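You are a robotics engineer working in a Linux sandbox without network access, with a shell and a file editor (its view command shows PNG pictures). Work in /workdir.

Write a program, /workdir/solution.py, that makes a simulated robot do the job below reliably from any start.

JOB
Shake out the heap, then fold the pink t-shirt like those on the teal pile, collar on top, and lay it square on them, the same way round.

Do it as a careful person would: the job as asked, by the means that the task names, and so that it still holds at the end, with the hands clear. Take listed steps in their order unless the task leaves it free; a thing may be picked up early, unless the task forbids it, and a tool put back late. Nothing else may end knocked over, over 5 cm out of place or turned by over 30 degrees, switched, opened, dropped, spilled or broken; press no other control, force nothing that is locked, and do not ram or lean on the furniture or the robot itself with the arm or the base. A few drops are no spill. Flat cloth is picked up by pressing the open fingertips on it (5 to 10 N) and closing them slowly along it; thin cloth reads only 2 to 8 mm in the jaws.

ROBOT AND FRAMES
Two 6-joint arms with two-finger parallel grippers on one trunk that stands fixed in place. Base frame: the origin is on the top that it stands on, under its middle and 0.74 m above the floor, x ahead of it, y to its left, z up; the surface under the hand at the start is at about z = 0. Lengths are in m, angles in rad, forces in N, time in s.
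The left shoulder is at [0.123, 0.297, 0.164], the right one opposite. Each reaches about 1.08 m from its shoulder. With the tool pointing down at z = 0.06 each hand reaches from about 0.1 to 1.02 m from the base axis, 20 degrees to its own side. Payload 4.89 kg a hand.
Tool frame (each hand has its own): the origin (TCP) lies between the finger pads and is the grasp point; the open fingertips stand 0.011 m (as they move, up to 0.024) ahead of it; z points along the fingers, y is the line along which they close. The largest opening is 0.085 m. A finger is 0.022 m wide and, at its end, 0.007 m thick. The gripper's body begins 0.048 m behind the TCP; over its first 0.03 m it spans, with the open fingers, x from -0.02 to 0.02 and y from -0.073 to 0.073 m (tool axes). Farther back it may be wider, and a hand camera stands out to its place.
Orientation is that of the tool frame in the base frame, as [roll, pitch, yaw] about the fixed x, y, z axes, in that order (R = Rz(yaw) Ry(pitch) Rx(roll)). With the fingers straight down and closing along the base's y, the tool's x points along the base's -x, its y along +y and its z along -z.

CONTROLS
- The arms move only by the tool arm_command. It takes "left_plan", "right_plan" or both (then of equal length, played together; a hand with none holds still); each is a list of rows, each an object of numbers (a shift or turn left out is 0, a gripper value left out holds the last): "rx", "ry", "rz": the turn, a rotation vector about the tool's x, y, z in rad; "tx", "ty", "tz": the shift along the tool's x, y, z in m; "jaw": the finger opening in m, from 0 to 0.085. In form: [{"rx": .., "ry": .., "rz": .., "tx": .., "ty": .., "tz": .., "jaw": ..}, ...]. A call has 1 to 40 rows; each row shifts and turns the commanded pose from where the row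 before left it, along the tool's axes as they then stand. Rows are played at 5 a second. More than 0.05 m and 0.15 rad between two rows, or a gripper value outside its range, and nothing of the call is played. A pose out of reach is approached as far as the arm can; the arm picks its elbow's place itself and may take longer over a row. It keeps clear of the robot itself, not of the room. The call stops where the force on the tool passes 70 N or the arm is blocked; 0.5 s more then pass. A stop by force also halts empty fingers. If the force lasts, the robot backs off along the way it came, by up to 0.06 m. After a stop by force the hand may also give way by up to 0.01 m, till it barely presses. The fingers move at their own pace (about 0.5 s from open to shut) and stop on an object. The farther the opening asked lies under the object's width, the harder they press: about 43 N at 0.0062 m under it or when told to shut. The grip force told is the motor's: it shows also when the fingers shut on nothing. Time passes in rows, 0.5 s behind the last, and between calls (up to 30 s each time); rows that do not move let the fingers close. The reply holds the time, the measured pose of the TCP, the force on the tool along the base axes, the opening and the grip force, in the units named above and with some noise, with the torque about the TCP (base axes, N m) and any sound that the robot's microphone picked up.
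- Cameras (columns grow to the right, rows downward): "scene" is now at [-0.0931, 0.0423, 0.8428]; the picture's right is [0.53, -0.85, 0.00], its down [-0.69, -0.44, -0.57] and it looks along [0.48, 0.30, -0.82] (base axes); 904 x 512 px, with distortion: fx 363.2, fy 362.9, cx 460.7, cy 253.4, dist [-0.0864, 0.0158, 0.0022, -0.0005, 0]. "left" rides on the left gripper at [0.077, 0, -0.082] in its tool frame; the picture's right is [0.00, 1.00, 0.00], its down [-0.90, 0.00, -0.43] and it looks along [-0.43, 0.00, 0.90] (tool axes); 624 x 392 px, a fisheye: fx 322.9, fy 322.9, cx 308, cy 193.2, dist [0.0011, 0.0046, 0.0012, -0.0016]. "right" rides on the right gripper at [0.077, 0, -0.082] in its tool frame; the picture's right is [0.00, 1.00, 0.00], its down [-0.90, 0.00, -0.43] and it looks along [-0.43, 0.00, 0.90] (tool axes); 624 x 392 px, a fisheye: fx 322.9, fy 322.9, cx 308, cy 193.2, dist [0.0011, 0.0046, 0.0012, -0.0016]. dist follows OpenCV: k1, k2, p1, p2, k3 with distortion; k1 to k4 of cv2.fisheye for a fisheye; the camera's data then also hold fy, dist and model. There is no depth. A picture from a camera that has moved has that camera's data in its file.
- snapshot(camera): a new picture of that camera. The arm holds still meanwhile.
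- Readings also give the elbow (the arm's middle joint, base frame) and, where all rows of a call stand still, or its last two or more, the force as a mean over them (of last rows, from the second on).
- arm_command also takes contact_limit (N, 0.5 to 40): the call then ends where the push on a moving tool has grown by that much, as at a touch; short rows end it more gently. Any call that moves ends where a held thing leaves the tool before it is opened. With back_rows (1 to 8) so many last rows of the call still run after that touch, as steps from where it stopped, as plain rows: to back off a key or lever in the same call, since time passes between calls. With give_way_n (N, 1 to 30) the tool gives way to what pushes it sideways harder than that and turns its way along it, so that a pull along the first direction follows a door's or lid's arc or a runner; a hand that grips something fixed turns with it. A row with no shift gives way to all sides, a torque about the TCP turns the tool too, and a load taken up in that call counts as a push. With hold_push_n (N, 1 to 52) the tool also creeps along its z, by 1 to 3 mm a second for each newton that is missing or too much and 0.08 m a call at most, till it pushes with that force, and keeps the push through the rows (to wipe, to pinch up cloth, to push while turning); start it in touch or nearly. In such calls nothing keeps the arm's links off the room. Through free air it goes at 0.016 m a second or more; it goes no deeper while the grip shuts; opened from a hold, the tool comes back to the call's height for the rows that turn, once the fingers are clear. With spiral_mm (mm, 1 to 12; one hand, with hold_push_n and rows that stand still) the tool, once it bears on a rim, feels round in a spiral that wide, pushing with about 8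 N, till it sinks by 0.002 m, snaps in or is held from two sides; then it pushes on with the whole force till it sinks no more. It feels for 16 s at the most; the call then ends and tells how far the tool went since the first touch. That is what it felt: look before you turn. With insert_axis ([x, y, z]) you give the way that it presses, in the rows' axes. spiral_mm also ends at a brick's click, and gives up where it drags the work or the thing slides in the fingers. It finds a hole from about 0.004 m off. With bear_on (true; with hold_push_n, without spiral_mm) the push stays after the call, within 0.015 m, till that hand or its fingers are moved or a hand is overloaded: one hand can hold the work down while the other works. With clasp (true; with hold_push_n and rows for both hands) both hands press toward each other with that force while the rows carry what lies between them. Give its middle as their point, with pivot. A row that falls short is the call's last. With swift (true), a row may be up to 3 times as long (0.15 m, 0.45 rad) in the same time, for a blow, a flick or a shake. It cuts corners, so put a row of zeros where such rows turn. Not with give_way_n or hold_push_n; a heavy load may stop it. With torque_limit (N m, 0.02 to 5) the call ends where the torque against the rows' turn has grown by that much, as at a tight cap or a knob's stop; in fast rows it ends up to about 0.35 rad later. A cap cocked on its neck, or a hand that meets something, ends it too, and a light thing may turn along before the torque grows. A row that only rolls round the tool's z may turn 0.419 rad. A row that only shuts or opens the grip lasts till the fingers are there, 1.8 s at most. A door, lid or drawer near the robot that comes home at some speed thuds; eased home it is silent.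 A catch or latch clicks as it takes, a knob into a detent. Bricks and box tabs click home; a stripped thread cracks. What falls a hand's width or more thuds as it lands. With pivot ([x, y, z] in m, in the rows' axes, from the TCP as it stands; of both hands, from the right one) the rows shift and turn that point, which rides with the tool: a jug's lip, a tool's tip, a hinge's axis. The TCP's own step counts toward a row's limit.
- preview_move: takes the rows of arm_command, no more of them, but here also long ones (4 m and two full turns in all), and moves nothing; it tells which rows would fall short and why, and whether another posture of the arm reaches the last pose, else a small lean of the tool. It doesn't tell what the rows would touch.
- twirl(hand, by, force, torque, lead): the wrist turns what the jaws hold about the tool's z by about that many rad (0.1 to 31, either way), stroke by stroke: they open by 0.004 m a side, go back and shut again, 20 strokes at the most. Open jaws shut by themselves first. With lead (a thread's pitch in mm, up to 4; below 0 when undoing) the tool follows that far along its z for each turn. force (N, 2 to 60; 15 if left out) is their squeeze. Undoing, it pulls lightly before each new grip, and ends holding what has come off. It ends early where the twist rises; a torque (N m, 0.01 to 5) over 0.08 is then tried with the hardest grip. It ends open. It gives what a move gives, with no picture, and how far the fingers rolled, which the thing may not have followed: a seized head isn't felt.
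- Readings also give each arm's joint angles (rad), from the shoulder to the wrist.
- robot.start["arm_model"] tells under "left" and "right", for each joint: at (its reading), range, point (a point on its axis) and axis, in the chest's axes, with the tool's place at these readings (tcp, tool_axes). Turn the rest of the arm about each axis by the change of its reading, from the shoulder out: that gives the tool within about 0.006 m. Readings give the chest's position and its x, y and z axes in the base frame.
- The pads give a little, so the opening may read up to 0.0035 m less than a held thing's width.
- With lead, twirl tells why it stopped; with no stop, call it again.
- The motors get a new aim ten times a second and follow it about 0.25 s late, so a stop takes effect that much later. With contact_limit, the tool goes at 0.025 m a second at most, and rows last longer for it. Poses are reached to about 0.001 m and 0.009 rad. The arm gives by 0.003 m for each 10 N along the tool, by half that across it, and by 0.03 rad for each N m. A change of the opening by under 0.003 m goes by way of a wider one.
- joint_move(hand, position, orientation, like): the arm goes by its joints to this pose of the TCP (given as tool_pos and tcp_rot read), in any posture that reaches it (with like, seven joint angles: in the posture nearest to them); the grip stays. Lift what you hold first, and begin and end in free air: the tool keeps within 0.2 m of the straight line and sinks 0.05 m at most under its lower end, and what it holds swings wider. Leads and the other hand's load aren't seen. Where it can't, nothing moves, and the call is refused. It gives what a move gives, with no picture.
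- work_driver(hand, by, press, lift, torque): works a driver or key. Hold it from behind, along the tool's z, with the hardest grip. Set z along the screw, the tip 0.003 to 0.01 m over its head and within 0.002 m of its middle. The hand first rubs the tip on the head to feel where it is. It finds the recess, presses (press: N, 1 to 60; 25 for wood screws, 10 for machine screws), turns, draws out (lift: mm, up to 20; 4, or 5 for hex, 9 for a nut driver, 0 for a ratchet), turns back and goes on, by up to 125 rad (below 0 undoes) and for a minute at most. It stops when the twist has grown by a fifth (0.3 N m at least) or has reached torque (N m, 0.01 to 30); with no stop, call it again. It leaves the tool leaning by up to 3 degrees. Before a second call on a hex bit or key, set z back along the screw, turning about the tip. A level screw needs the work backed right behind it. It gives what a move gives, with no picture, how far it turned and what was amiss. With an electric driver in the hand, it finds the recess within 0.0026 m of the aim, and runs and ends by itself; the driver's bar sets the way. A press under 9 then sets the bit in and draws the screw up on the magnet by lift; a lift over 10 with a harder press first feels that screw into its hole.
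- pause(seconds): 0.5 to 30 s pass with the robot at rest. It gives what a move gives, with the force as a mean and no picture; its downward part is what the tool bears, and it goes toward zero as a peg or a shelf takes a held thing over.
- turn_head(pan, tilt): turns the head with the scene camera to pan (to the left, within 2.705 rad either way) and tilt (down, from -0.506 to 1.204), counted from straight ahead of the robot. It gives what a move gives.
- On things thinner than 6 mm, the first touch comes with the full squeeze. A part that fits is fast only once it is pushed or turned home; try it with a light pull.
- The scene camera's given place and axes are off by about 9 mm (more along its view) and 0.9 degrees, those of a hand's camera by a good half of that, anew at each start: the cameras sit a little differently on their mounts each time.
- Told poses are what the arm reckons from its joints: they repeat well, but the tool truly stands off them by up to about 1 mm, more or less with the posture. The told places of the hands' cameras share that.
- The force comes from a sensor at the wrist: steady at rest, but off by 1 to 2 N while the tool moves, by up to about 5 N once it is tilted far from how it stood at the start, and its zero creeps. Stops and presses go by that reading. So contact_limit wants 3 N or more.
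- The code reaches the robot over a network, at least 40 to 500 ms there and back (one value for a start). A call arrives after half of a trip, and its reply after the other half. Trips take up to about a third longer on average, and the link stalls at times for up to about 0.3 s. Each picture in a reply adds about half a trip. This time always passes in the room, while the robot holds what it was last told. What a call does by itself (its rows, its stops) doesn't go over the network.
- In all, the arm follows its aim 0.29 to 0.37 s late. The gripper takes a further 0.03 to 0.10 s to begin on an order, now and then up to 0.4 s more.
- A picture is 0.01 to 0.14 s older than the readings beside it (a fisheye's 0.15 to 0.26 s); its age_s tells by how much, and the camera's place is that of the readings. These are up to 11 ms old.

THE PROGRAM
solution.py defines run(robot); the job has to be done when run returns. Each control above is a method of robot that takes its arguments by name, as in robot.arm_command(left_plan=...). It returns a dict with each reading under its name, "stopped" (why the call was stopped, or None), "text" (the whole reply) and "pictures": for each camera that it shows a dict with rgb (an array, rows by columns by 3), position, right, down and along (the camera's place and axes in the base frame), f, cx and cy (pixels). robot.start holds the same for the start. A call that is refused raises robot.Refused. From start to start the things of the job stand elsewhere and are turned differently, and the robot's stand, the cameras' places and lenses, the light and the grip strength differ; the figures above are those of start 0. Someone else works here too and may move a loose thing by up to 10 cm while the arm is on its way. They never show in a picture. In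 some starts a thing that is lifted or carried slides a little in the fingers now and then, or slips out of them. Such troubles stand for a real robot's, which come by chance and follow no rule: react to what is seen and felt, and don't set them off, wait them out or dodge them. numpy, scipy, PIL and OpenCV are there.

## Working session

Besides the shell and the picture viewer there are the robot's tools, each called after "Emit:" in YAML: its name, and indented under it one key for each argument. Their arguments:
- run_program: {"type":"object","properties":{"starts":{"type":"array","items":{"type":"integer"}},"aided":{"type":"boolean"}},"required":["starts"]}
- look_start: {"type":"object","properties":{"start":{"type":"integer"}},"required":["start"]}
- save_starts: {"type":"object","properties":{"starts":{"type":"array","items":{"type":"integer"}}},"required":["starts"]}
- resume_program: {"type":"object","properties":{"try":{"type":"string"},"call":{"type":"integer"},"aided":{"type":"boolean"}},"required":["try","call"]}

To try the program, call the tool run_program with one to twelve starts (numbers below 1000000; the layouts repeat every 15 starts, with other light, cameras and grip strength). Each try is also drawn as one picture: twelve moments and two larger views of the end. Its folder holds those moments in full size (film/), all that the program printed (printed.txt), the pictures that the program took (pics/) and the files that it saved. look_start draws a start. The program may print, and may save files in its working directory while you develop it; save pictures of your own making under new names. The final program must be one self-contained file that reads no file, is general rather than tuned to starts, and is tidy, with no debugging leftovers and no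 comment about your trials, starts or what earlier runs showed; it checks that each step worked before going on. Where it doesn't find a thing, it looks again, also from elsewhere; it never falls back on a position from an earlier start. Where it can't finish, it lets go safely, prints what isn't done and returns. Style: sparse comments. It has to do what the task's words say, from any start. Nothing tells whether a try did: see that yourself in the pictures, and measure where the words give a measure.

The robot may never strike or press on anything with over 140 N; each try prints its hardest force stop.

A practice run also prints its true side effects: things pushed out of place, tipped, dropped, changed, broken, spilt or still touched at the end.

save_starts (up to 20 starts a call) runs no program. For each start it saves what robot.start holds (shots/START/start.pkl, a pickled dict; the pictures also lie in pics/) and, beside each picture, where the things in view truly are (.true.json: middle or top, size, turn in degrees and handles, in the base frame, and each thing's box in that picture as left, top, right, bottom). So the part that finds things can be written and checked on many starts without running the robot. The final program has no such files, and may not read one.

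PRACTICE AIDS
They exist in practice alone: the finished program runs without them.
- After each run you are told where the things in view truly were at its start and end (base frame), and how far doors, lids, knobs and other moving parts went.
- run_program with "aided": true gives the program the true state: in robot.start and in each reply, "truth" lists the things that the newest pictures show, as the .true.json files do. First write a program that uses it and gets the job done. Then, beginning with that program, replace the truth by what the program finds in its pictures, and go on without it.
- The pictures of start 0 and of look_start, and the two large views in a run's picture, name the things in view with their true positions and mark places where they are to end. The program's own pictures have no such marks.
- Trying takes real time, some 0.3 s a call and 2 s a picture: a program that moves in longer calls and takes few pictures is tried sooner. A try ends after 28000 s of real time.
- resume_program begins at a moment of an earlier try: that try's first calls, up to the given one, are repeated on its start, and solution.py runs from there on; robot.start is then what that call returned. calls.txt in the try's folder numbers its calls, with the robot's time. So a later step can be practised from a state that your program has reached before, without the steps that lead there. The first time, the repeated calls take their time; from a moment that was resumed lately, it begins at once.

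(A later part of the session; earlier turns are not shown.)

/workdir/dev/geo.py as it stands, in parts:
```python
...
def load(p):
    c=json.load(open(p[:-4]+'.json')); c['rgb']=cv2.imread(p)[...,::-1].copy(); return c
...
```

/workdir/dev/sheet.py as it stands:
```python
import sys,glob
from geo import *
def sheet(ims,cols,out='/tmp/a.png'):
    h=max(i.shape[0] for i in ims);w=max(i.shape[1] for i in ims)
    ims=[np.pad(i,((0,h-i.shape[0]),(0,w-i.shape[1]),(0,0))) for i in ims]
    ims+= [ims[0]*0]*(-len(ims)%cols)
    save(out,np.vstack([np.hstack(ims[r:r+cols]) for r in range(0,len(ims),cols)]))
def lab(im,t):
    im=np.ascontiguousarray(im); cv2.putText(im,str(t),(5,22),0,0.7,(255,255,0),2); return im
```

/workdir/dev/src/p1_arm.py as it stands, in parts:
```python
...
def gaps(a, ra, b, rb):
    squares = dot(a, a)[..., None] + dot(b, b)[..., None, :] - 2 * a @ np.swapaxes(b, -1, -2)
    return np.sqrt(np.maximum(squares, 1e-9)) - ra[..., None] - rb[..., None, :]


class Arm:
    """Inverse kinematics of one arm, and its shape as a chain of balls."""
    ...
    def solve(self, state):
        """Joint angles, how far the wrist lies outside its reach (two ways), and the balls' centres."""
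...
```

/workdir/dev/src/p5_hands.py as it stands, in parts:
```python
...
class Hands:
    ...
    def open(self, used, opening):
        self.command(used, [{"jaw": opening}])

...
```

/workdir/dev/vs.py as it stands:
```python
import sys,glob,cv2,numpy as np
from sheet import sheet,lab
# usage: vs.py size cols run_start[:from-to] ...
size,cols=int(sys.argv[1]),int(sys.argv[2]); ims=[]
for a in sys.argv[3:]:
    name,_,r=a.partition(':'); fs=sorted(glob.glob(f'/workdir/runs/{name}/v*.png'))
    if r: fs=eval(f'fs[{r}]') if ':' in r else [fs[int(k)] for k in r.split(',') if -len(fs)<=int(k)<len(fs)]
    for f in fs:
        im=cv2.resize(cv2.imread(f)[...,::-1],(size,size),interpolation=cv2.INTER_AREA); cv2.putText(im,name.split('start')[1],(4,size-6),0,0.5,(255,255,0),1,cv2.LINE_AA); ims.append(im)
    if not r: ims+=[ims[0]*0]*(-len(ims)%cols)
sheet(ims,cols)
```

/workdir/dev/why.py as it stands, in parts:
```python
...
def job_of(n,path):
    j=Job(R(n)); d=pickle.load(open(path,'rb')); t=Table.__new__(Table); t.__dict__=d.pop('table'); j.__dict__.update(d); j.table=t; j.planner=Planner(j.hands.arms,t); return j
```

View /tmp/a.png

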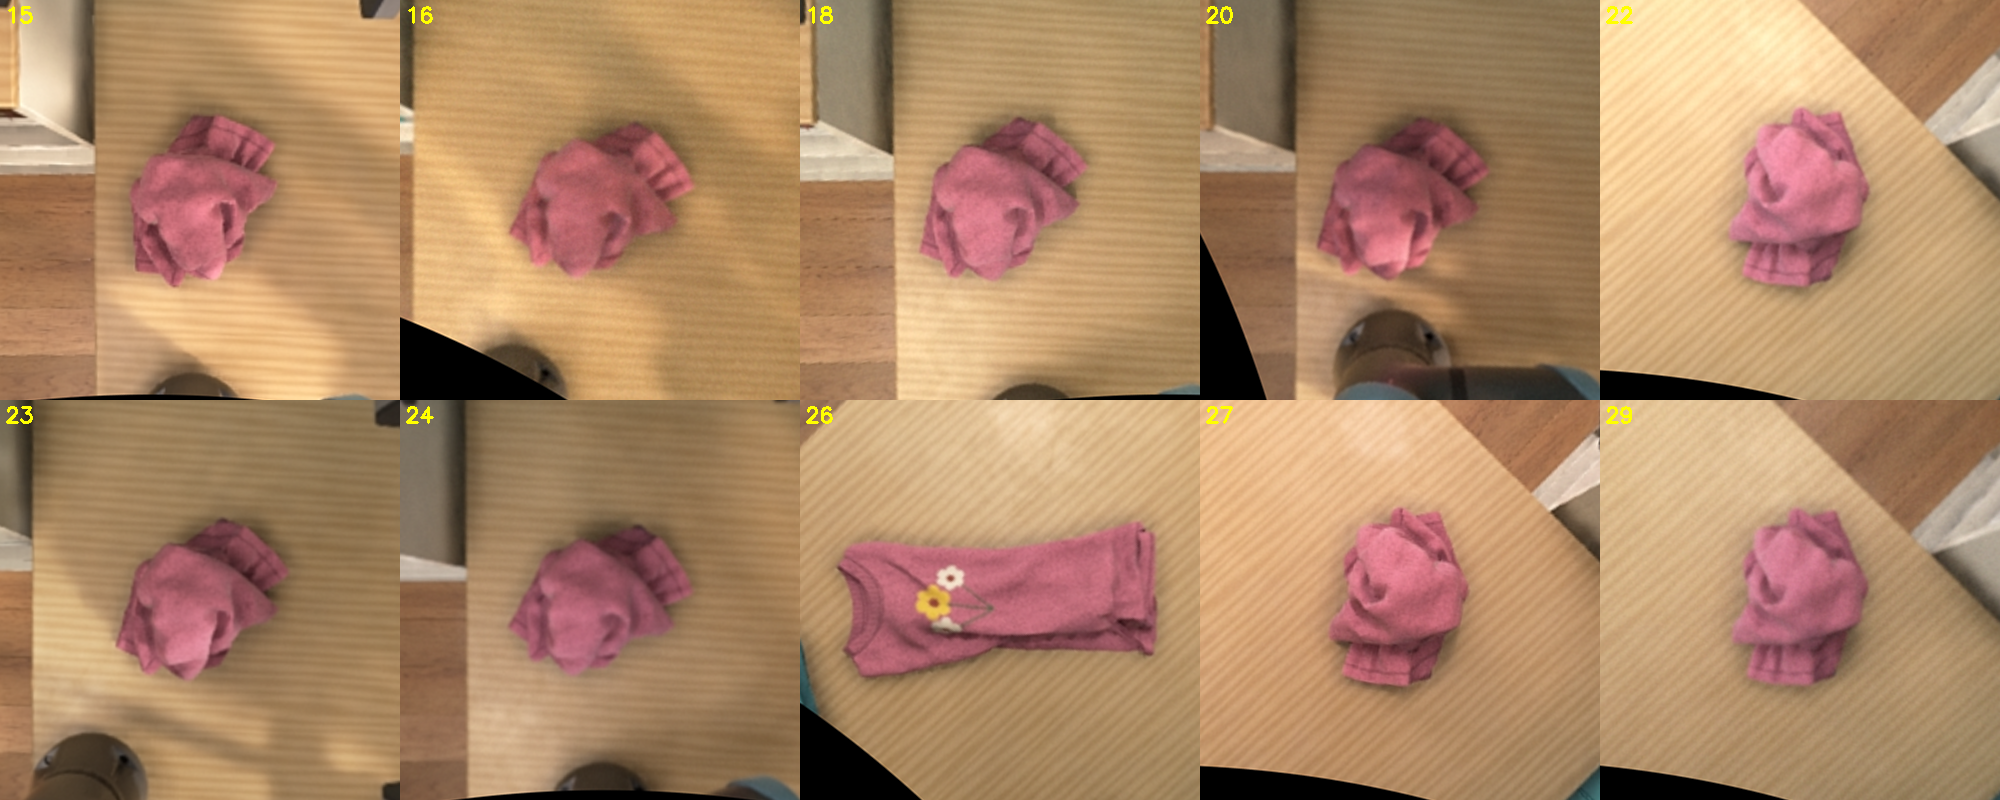

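```bash
cd /workdir/dev; sed -i 's/(?:(?!> step).\*\\n)/(?:(?!.*> step).*\\n)/' strip.py; python strip.py 022
```

```text
022/ 15 L   88   86   86   85   85 R  -84  -81  -80  -77  -83 W  173  168  166  162  168 len -436 hem    9  -22 top   26 ->   38  -37
022/ 16 L   92   95   92   88   85 R  -86  -85  -84  -85  -88 W  178  180  176  173  173 len -439 hem   15  -29 top   27 ->   34  -86
022/ 18 L   88   84   86   86   86 R  -85  -87  -84  -81  -88 W  173  171  169  167  175 len -431 hem   23  -30 top   29 ->   38  -53
022/ 20 L   86   85   86   84   83 R  -89  -81  -80  -81  -84 W  175  166  165  165  167 len -434 hem   13  -18 top   31 ->   22  -49
022/ 22 L   83   84   83   83   83 R  -84  -83  -82  -85  -90 W  167  167  166  168  173 len -441 hem   11  -23 top   33
022/ 23 L   85   87   89   87   87 R  -94  -91  -91  -88  -88 W  179  178  179  175  175 len -438 hem   24  -21 top   24 ->   43  -49
022/ 24 L   88   84   82   82   83 R  -91  -88  -83  -84  -81 W  179  172  165  166  164 len -435 hem   19   -7 top   28 ->   30  -65
022_start25 none
022/ 26 L   90   80   65   72   83 R  -84  -72  -65  -72  -88 W  174  153  130  144  171 len -413 hem   48  -48 top   46
022/ 27 L   97   94   89   84   80 R  -92  -90  -86  -85  -88 W  190  184  175  169  168 len -442 hem    4  -21 top   26 ->   38  -33
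022_start28 none
022/ 29 L   92   88   89   87   83 R  -83  -80  -84  -82  -82 W  174  168  173  169  165 len -437 hem    9  -16 top   26 ->   29  -55
```

View /tmp/a.png

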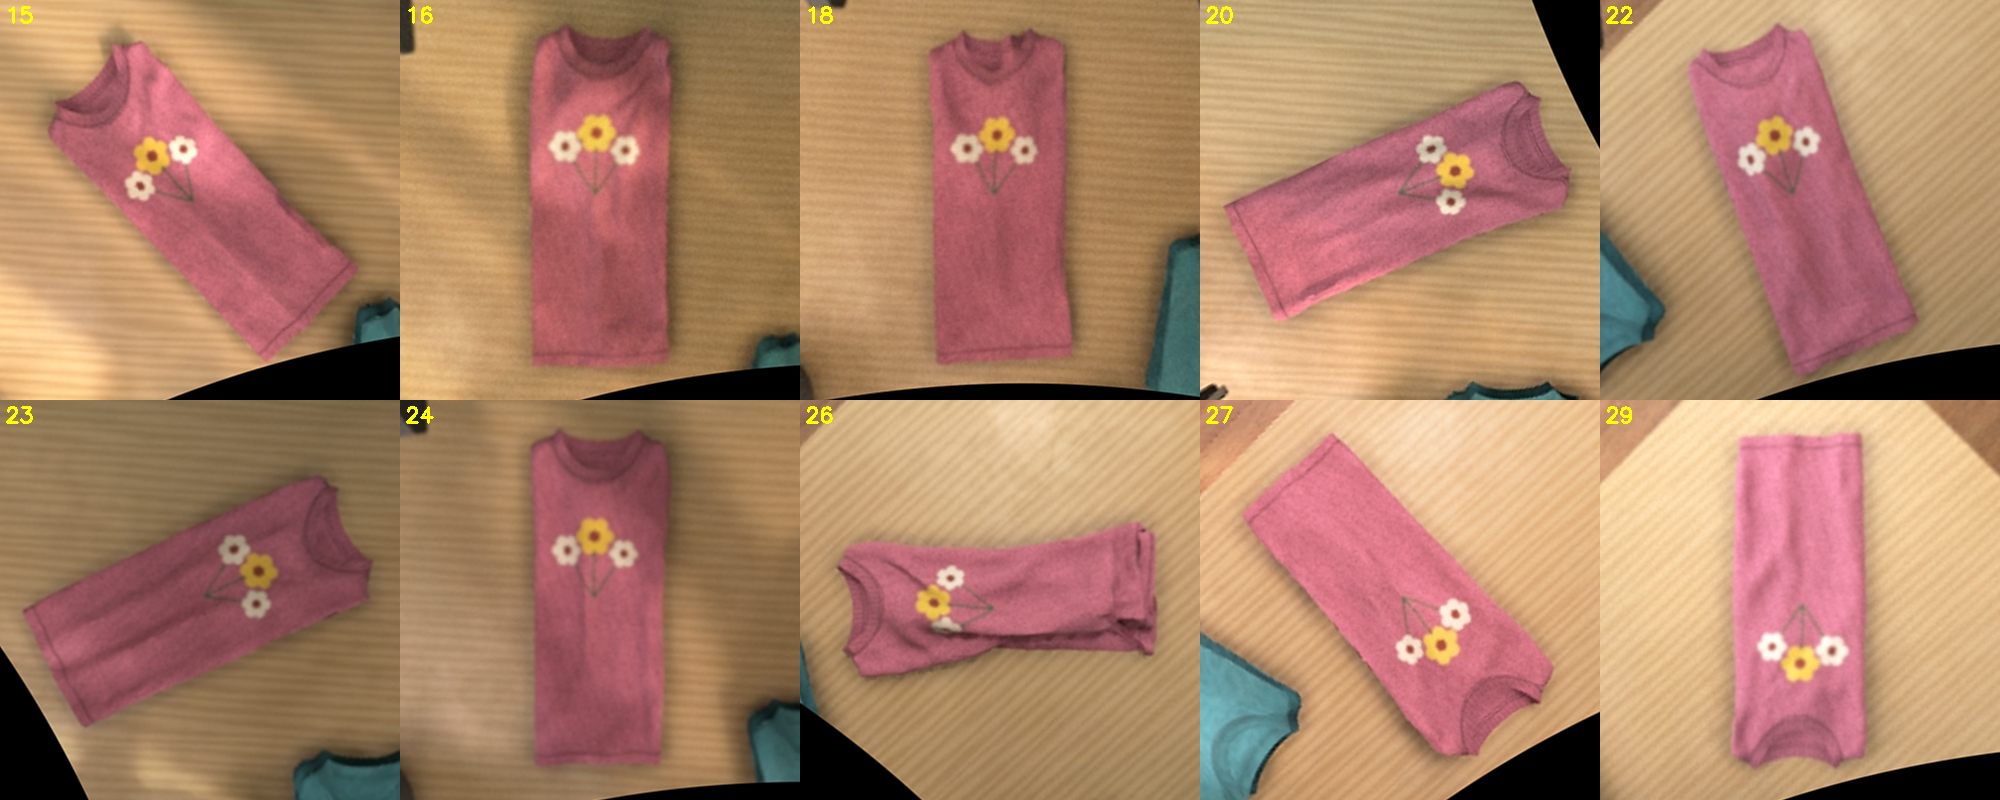

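```bash
cd /workdir/dev; python vs.py 330 6 022_start25:2,3,4,5,6,7 022_start28:2,3,4,5,6,7 022_start26:2,3,4,5,6,7 022_start22:2,3,4,5,6,11; grep -A12 "picture 3 " /workdir/runs/022_start25/log.txt | grep -v "hem_poses\|chose" | cut -c1-230; grep -m3 "hold_push.*gap .0.0" /workdir/runs/022_start2[58]/log.txt | cut -c25-250; grep -B3 -A6 "out of reach" /workdir/runs/022_start22/log.txt | head -14 | cut -c1-250
```

```text
[ 40   67.6]   picture 3 Patch(area 0.1024 at [0.393, 0.064] cut 0.000)
[ 40   67.6]   < shirt_pose ([0.302, 0.225, 2.02], 2.3443) cpu 0.1
[ 40   67.6]   > spread Patch(area 0.1024 at [0.393, 0.064] cut 0.000) [0.302, 0.225, 2.02] 2.3443
[ 40   67.6]     > lift_hem Patch(area 0.1024 at [0.393, 0.064] cut 0.000) [0.635, 0.158, 0.351] [[0.195, 0.166], [0.298, -0.131]]
[ 40   67.6]       < shows_print True cpu 0.0
[ 40   67.6]       > lift_two Patch(area 0.1024 at [0.393, 0.064] cut 0.000) [[0.213, 0.156], [0.307, -0.113]] 0.2680 0.4250 _ (exact, True)
[ 42   67.6]         > take Route(25 cost 0.342 strain 0.0007) [1.0, 1.0] Patch(area 0.1024 at [0.393, 0.064] cut 0.000) 0.0350
[ 43   72.0]           cmd 10 {} stop None gap [35.5, 35.1] F [0.0, -1.0, 1.0] [0.0, 0.0, 1.0] at [[0.21, 0.16, 0.13, 0.34, -0.01, -0.0], [0.31, -0.11, 0.13, 0.34, 0.0, -0.0]]
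[ 45   72.0]           < still_there True cpu 0.0
[ 46   74.1]           cmd 6 {} stop None gap [35.5, 35.1] F [-0.0, -1.0, 1.0] [-0.0, -0.0, 0.0] at [[0.21, 0.16, 0.01, 0.33, -0.01, 0.01], [0.31, -0.11, 0.01, 0.33, 0.0, 0.0]]
[ 47   76.3]           cmd 8 {hold_push_n: 7} stop None gap [0.0, 3.9] F [-1.0, -1.0, 5.0] [0.0, 1.0, 6.0] at [[0.21, 0.16, 0.01, 0.33, -0.01, 0.0], [0.31, -0.11, 0.01, 0.33, 0.01, 0.0]]
5/log.txt:[ 47   76.3]           cmd 8 {hold_push_n: 7} stop None gap [0.0, 3.9] F [-1.0, -1.0, 5.0] [0.0, 1.0, 6.0] at [[0.21, 0.16, 0.01, 0.33, -0.01, 0.0], [0.31, -0.11, 0.01, 0.33, 0.01, 0.0]]
5/log.txt:[ 49   81.0]           cmd 13 {hold_push_n: 10} stop None gap [0.0, 3.9] F [1.0, 0.0, 3.0] [-1.0, 1.0, 8.0] at [[0.21, 0.16, 0.01, 0.34, -0.01, 0.0], [0.31, -0.11, 0.01, 0.33, 0.01, 0.0]]
5/log.txt:[ 51   85.4]           cmd 13 {hold_push_n: 10} stop None gap [0.0, 3.9] F [-0.0, 0.0, 11.0] [-0.0, 0.0, 6.0] at [[0.21, 0.16, 0.01, 0.33, -0.01, -0.0], [0.31, -0.11, 0.01, 0.34, 0.01, 0.0]]
8/log.txt:[ 47   79.1]           cmd 8 {hold_push_n: 7} stop None gap [0.0, 2.4] F [-1.0, 2.0, 8.0] [-1.0, -0.0, 9.0] at [[0.24, 0.14, 0.01, 0.37, -0.0, 0.0], [0.35, -0.12, 0.01, 0.37, -0.0, 0.0]]
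8/log.txt:[ 49   84.2]           cmd 13 {hold_push_n: 10} stop None gap [0.0, 2.4] F [1.0, -1.0, 7.0] [1.0, -0.0, 3.0] at [[0.24, 0.14, 0.01, 0.36, 0.0, -0.01], [0.35, -0.12, 0.01, 0.37, -0.0, 0.0]]
[194  390.5]       cmd 13 {hold_push_n: 10} stop None gap [7.6, 8.5] F [-0.0, 0.0, 10.0] [-1.0, -0.0, 10.0] at [[0.45, -0.25, 0.01, -1.23, 0.24, 0.01], [0.48, -0.33, 0.01, 1.93, 0.22, -0.0]]
[195  399.4]     cmd 40 {} stop None gap [6.8, 6.8] F [-2.0, 0.0, -0.0] [2.0, -2.0, -1.0] at [[0.4, -0.14, 0.28, -3.05, 0.5, 0.07], [0.32, -0.11, 0.29, -0.03, -0.07, -0.46]]
[196  401.1]     cmd 10 {} stop None gap [6.8, 6.8] F [-0.0, -1.0, -0.0] [0.0, -0.0, -2.0] at [[0.35, -0.13, 0.29, -3.32, 0.51, 0.23], [0.28, -0.09, 0.29, -0.34, 0.06, -0.51]]
[196  401.1]   ! stack Trouble('a move ended early: out of reach')
[196  401.1] ! step Trouble('a move ended early: out of reach')
[196  401.1] > recover
[196  401.1]   > put_down [1.0, 1.0] ((0.2326, [0.588, -0.133, 6.658, 1.0]), (0.2444, [0.704, -0.387, 5.48, 1.0]), (0.2641, [0.19, -0.316, 3.517, -1.0]), (0.2935, [0.233, -0.182, 2.731, -1.0]), ...48) 0.0803 0.4000
[197  401.1]     chose lay the shirt down ([0.704, -0.387, 5.48, 1.0], Route(15 cost 0.327 strain 0.0015)) failed 1 cpu 0.8
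[198  406.9]     cmd 14 {} stop None gap [6.5, 6.8] F [-1.0, -2.0, -0.0] [-0.0, 0.0, -2.0] at [[0.44, -0.05, 0.44, -2.17, 0.49, -0.21], [0.38, -0.11, 0.44, 0.87, -0.16, -0.26]]
[200  415.3]     cmd 24 {} stop None gap [5.9, 6.8] F [-1.0, -0.0, 2.0] [-1.0, 1.0, 3.0] at [[0.73, -0.36, 0.02, -1.99, 0.21, 0.55], [0.68, -0.41, 0.02, 0.97, 0.31, 0.0]]
[201  416.6]     cmd 1 {} stop None gap [30.4, 29.5] F [-0.0, -1.0, 2.0] [0.0, 0.0, 0.0] at [[0.73, -0.36, 0.02, -1.99, 0.21, 0.56], [0.67, -0.41, 0.02, 0.97, 0.31, 0.0]]
```

View /tmp/a.png

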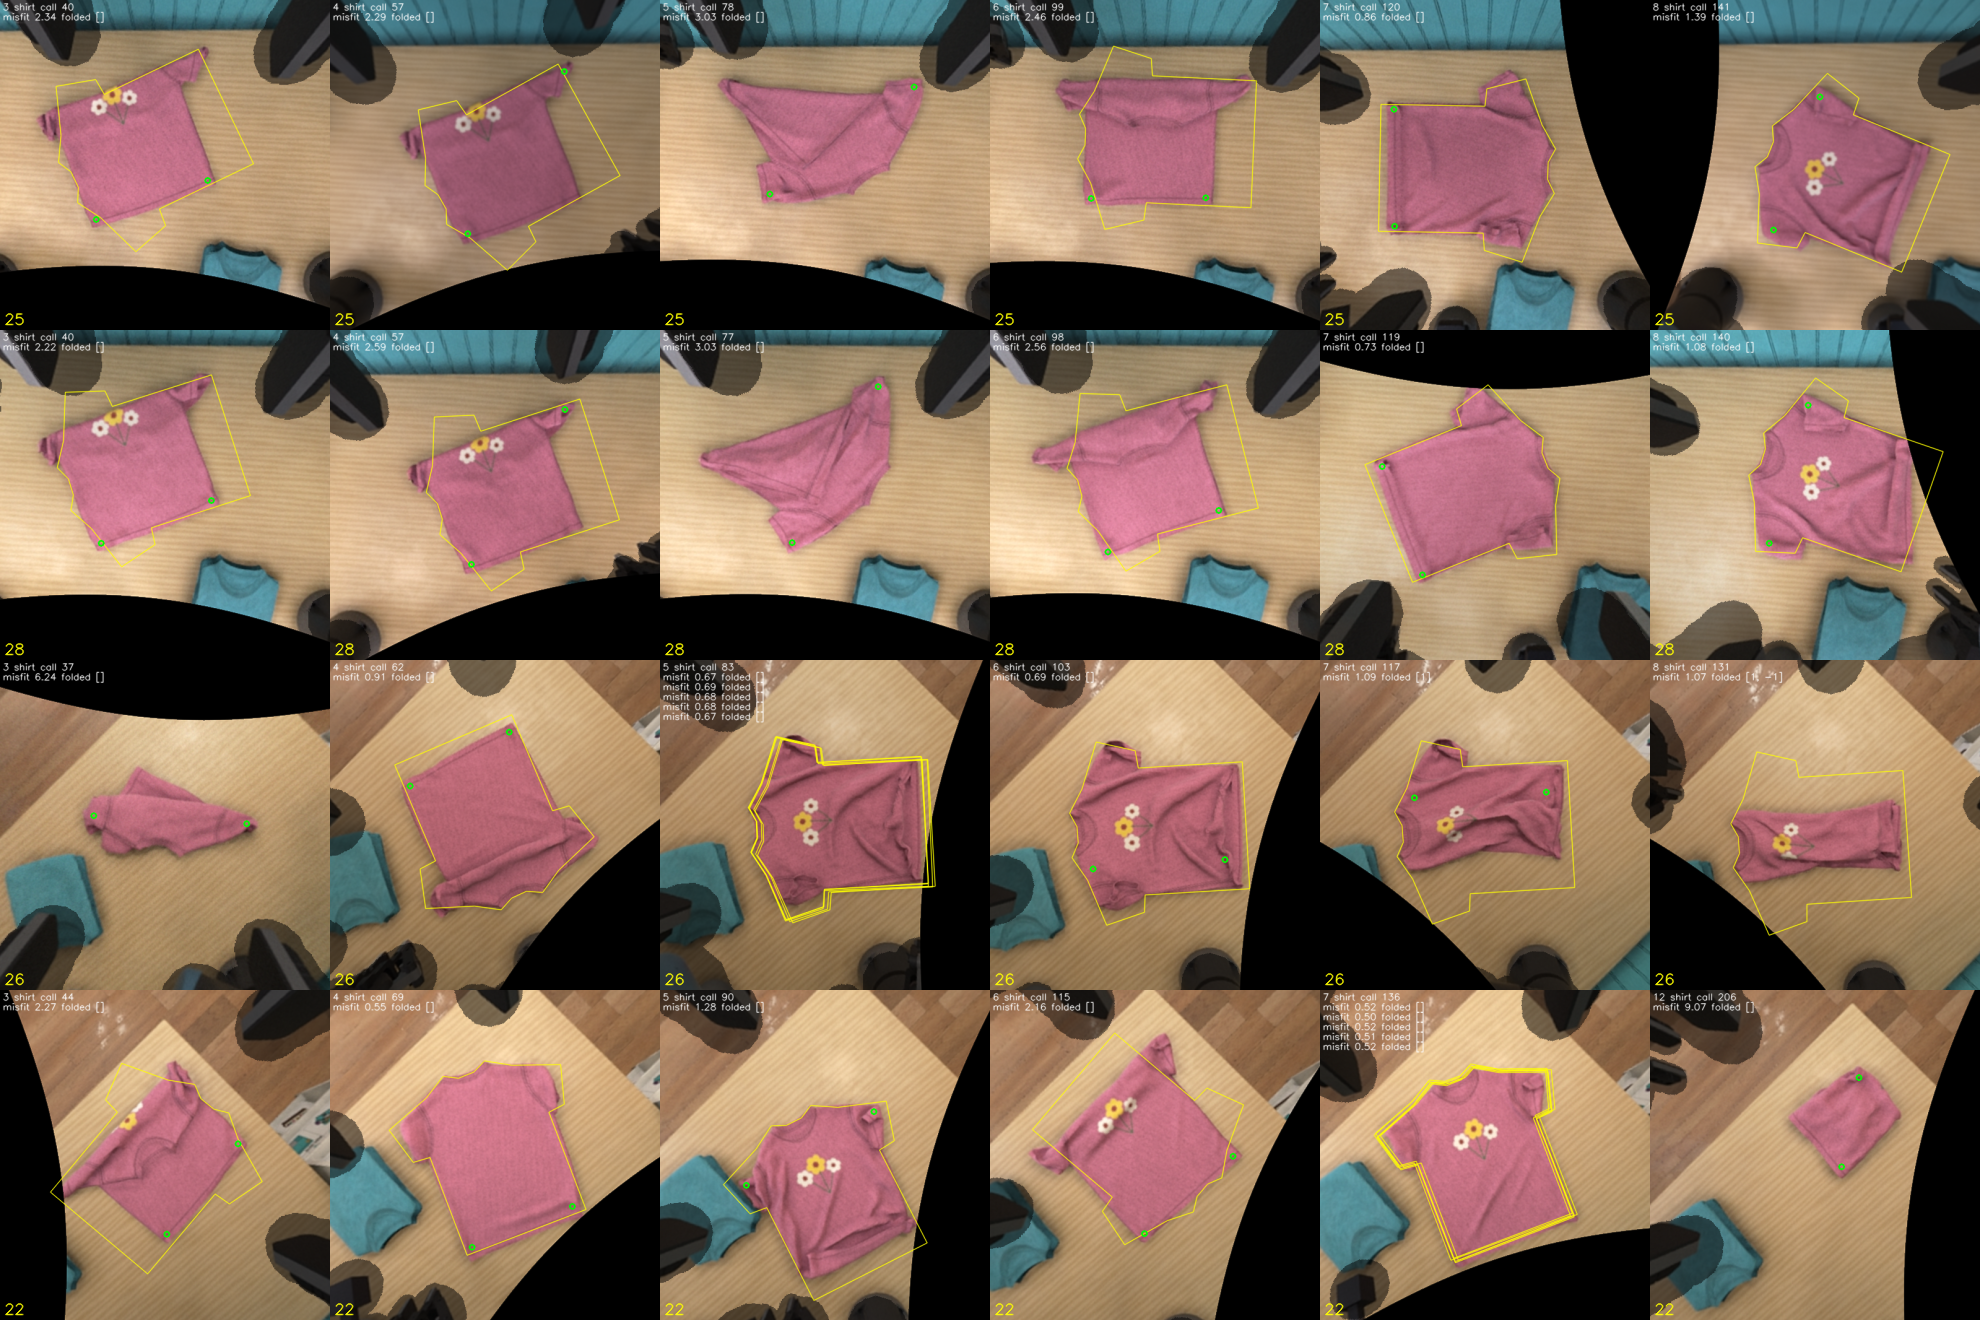

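```bash
cd /workdir/dev; python sm.py 019 | cut -c1-200; cat > t.py <<'E'
from why import *
j=job_of(22,sorted(glob.glob('/workdir/runs/022_start22/job*.pkl'))[-2])
st,marks=pickle.load(open('/workdir/runs/022_start22/route11.pkl','rb')); print(marks,len(st))
for k in range(marks['pinch']+8,marks['down']+1,2):
    s=st[k]; r=[a.solve(x) for a,x in zip(j.hands.arms,s)]
    g=gaps(r[0][2],Arm.RADII,r[1][2],Arm.RADII); g[17:,17:]+=0.0; o=np.argsort(g.ravel())[:3]; g2=g.copy(); g2[21:,21:]=1; o2=g2.argmin()
    print(k,np.round(s.ravel(),2).tolist(),[(int(k//31),int(k%31),round(float(g.ravel()[k]),3)) for k in (o[0],o2)],r[0][0][4:].round(2),r[1][0][4:].round(2))
print([(round(c,2),np.round(p,2).tolist()) for c,p in j.spots[:12]])
E
python t.py
```

```text
019_11: #1 #2 m11.7 (4.8,4.8) s0.42 #3 m2.5 HEM (6.0,6.5) s0.28 #4 m0.7 SIDE (6.5,3.6) #5 m0.8 SIDE (3.1,5.5) #6 m0.5 STACK (7.9,8.4) #7
019_2: #1 #2 m11.5 (4.0,3.3) s0.41 #3 m2.3 HEM (4.0,3.6) s0.28 #4 m0.8 SIDE (5.3,5.3) #5 m0.8 SIDE (5.6,7.3) #6 m0.4 STACK (8.3,7.6) #7
019_3: #1 #2 m11.8 (4.8,5.9) !ped out of the fingers! RECOVER #3 m7.3 (6.4,5.9) s0.38 #4 m2.8 (6.4,3.9) s0.41 #5 m2.6 HEM (4.8,3.1) s0.27 #6 m1.5 HEM (6.4,4.5) !ed early: out of reach! RECOVER #7 m1.3
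019_4: #1 #2 m11.9 (2.8,5.2) s0.47 #3 m2.4 HEM (4.4,5.6) s0.27 #4 m0.6 SIDE (6.4,6.8) #5 m0.5 SIDE (8.0,6.8) #6 m0.6 STACK (8.4,7.6) #7
019_5: #1 #2 m12.2 (4.1,4.1) s0.42 #3 m2.6 HEM (4.1,3.5) s0.27 #4 m0.5 SIDE (6.1,5.2) #5 m0.6 SIDE (6.4,6.1) #6 m0.4 STACK (8.1,8.4) STOP[ 98 stopped in row 15 (left hand):] #7
019_6: #1 #2 m11.7 (4.0,2.9) s0.41 #3 m2.3 HEM (4.0,4.0) s0.27 #4 m0.7 SIDE (4.4,5.5) #5 m0.7 SIDE (5.1,5.1) #6 m0.5 STACK (6.8,7.2) #7
019_7: #1 #2 m11.6 (2.9,4.4) s0.21 #3 m4.1 (2.9,3.6) s0.50 #4 m10.2 noway noway ONE (30.4,2.3) #5 m7.2 (3.6,4.4) s0.43 #6 m5.6 (4.0,4.4) s0.29 #7 m2.5 (3.2,3.6) s0.46 #8 m2.9 (4.0,3.6) s0.45 #9 m2.5 H
019_9: #1 #2 m11.7 (5.2,2.9) s0.40 #3 m2.7 HEM (3.2,4.0) s0.27 #4 m0.7 SIDE (5.2,4.9) #5 m0.6 SIDE (4.9,4.3) #6 m0.4 STACK (6.8,7.2) #7
{'start': 0, None: 31, 'pinch': 9, 'top': 25, 'down': 30, 'away': 33, 'hover': 6} 34
17 [0.53, -0.14, 0.29, -2.16, 0.4, -0.13, 0.49, -0.22, 0.29, 1.07, 0.05, 0.05] [(25, 25, 0.012), (19, 23, 0.121)] [ 1.18 -1.66] [ 1.5  -0.96]
19 [0.5, -0.14, 0.29, -2.53, 0.47, -0.12, 0.41, -0.17, 0.29, 0.62, -0.18, -0.19] [(25, 25, 0.012), (20, 22, 0.012)] [ 1.19 -2.04] [ 1.79 -0.17]
21 [0.44, -0.15, 0.29, -2.9, 0.48, -0.01, 0.35, -0.13, 0.29, 0.16, -0.13, -0.42] [(20, 22, 0.011), (20, 22, 0.011)] [ 1.2  -2.31] [1.87 0.52]
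23 [0.34, -0.13, 0.29, -3.32, 0.51, 0.23, 0.27, -0.09, 0.29, -0.38, 0.08, -0.51] [(20, 22, 0.012), (20, 22, 0.012)] [ 1.13 -2.65] [1.81 1.27]
25 [0.24, -0.12, 0.29, -3.6, 0.52, 0.53, 0.18, -0.05, 0.29, -0.84, 0.31, -0.43] [(20, 21, 0.01), (20, 21, 0.01)] [ 0.93 -2.87] [1.73 1.95]
27 [0.31, -0.06, 0.19, -3.7, 0.32, 0.12, 0.26, 0.0, 0.19, -0.89, 0.25, -0.02] [(20, 21, 0.011), (20, 21, 0.011)] [ 1.39 -2.95] [1.81 1.88]
29 [0.37, -0.01, 0.11, -3.68, 0.27, -0.15, 0.32, 0.05, 0.11, -0.87, 0.22, 0.2] [(23, 17, 0.012), (23, 17, 0.012)] [ 1.67 -2.95] [1.83 1.77]
[(np.float64(0.01), [0.29, -0.27, 2.73]), (np.float64(0.01), [0.34, -0.23, 2.73]), (np.float64(0.01), [0.39, -0.16, 2.34]), (np.float64(0.02), [0.43, -0.14, 1.95]), (np.float64(0.02), [0.27, -0.49, 3.91]), (np.float64(0.02), [0.43, -0.54, 4.3]), (np.float64(0.03), [0.39, -0.58, 4.3]), (np.float64(0.05), [0.19, -0.41, 3.52]), (np.float64(0.06), [0.59, -0.53, 5.09]), (np.float64(0.07), [0.34, -0.18, 1.95]), (np.float64(0.12), [0.65, -0.23, 6.66]), (np.float64(0.12), [0.69, -0.46, 5.48])]
```

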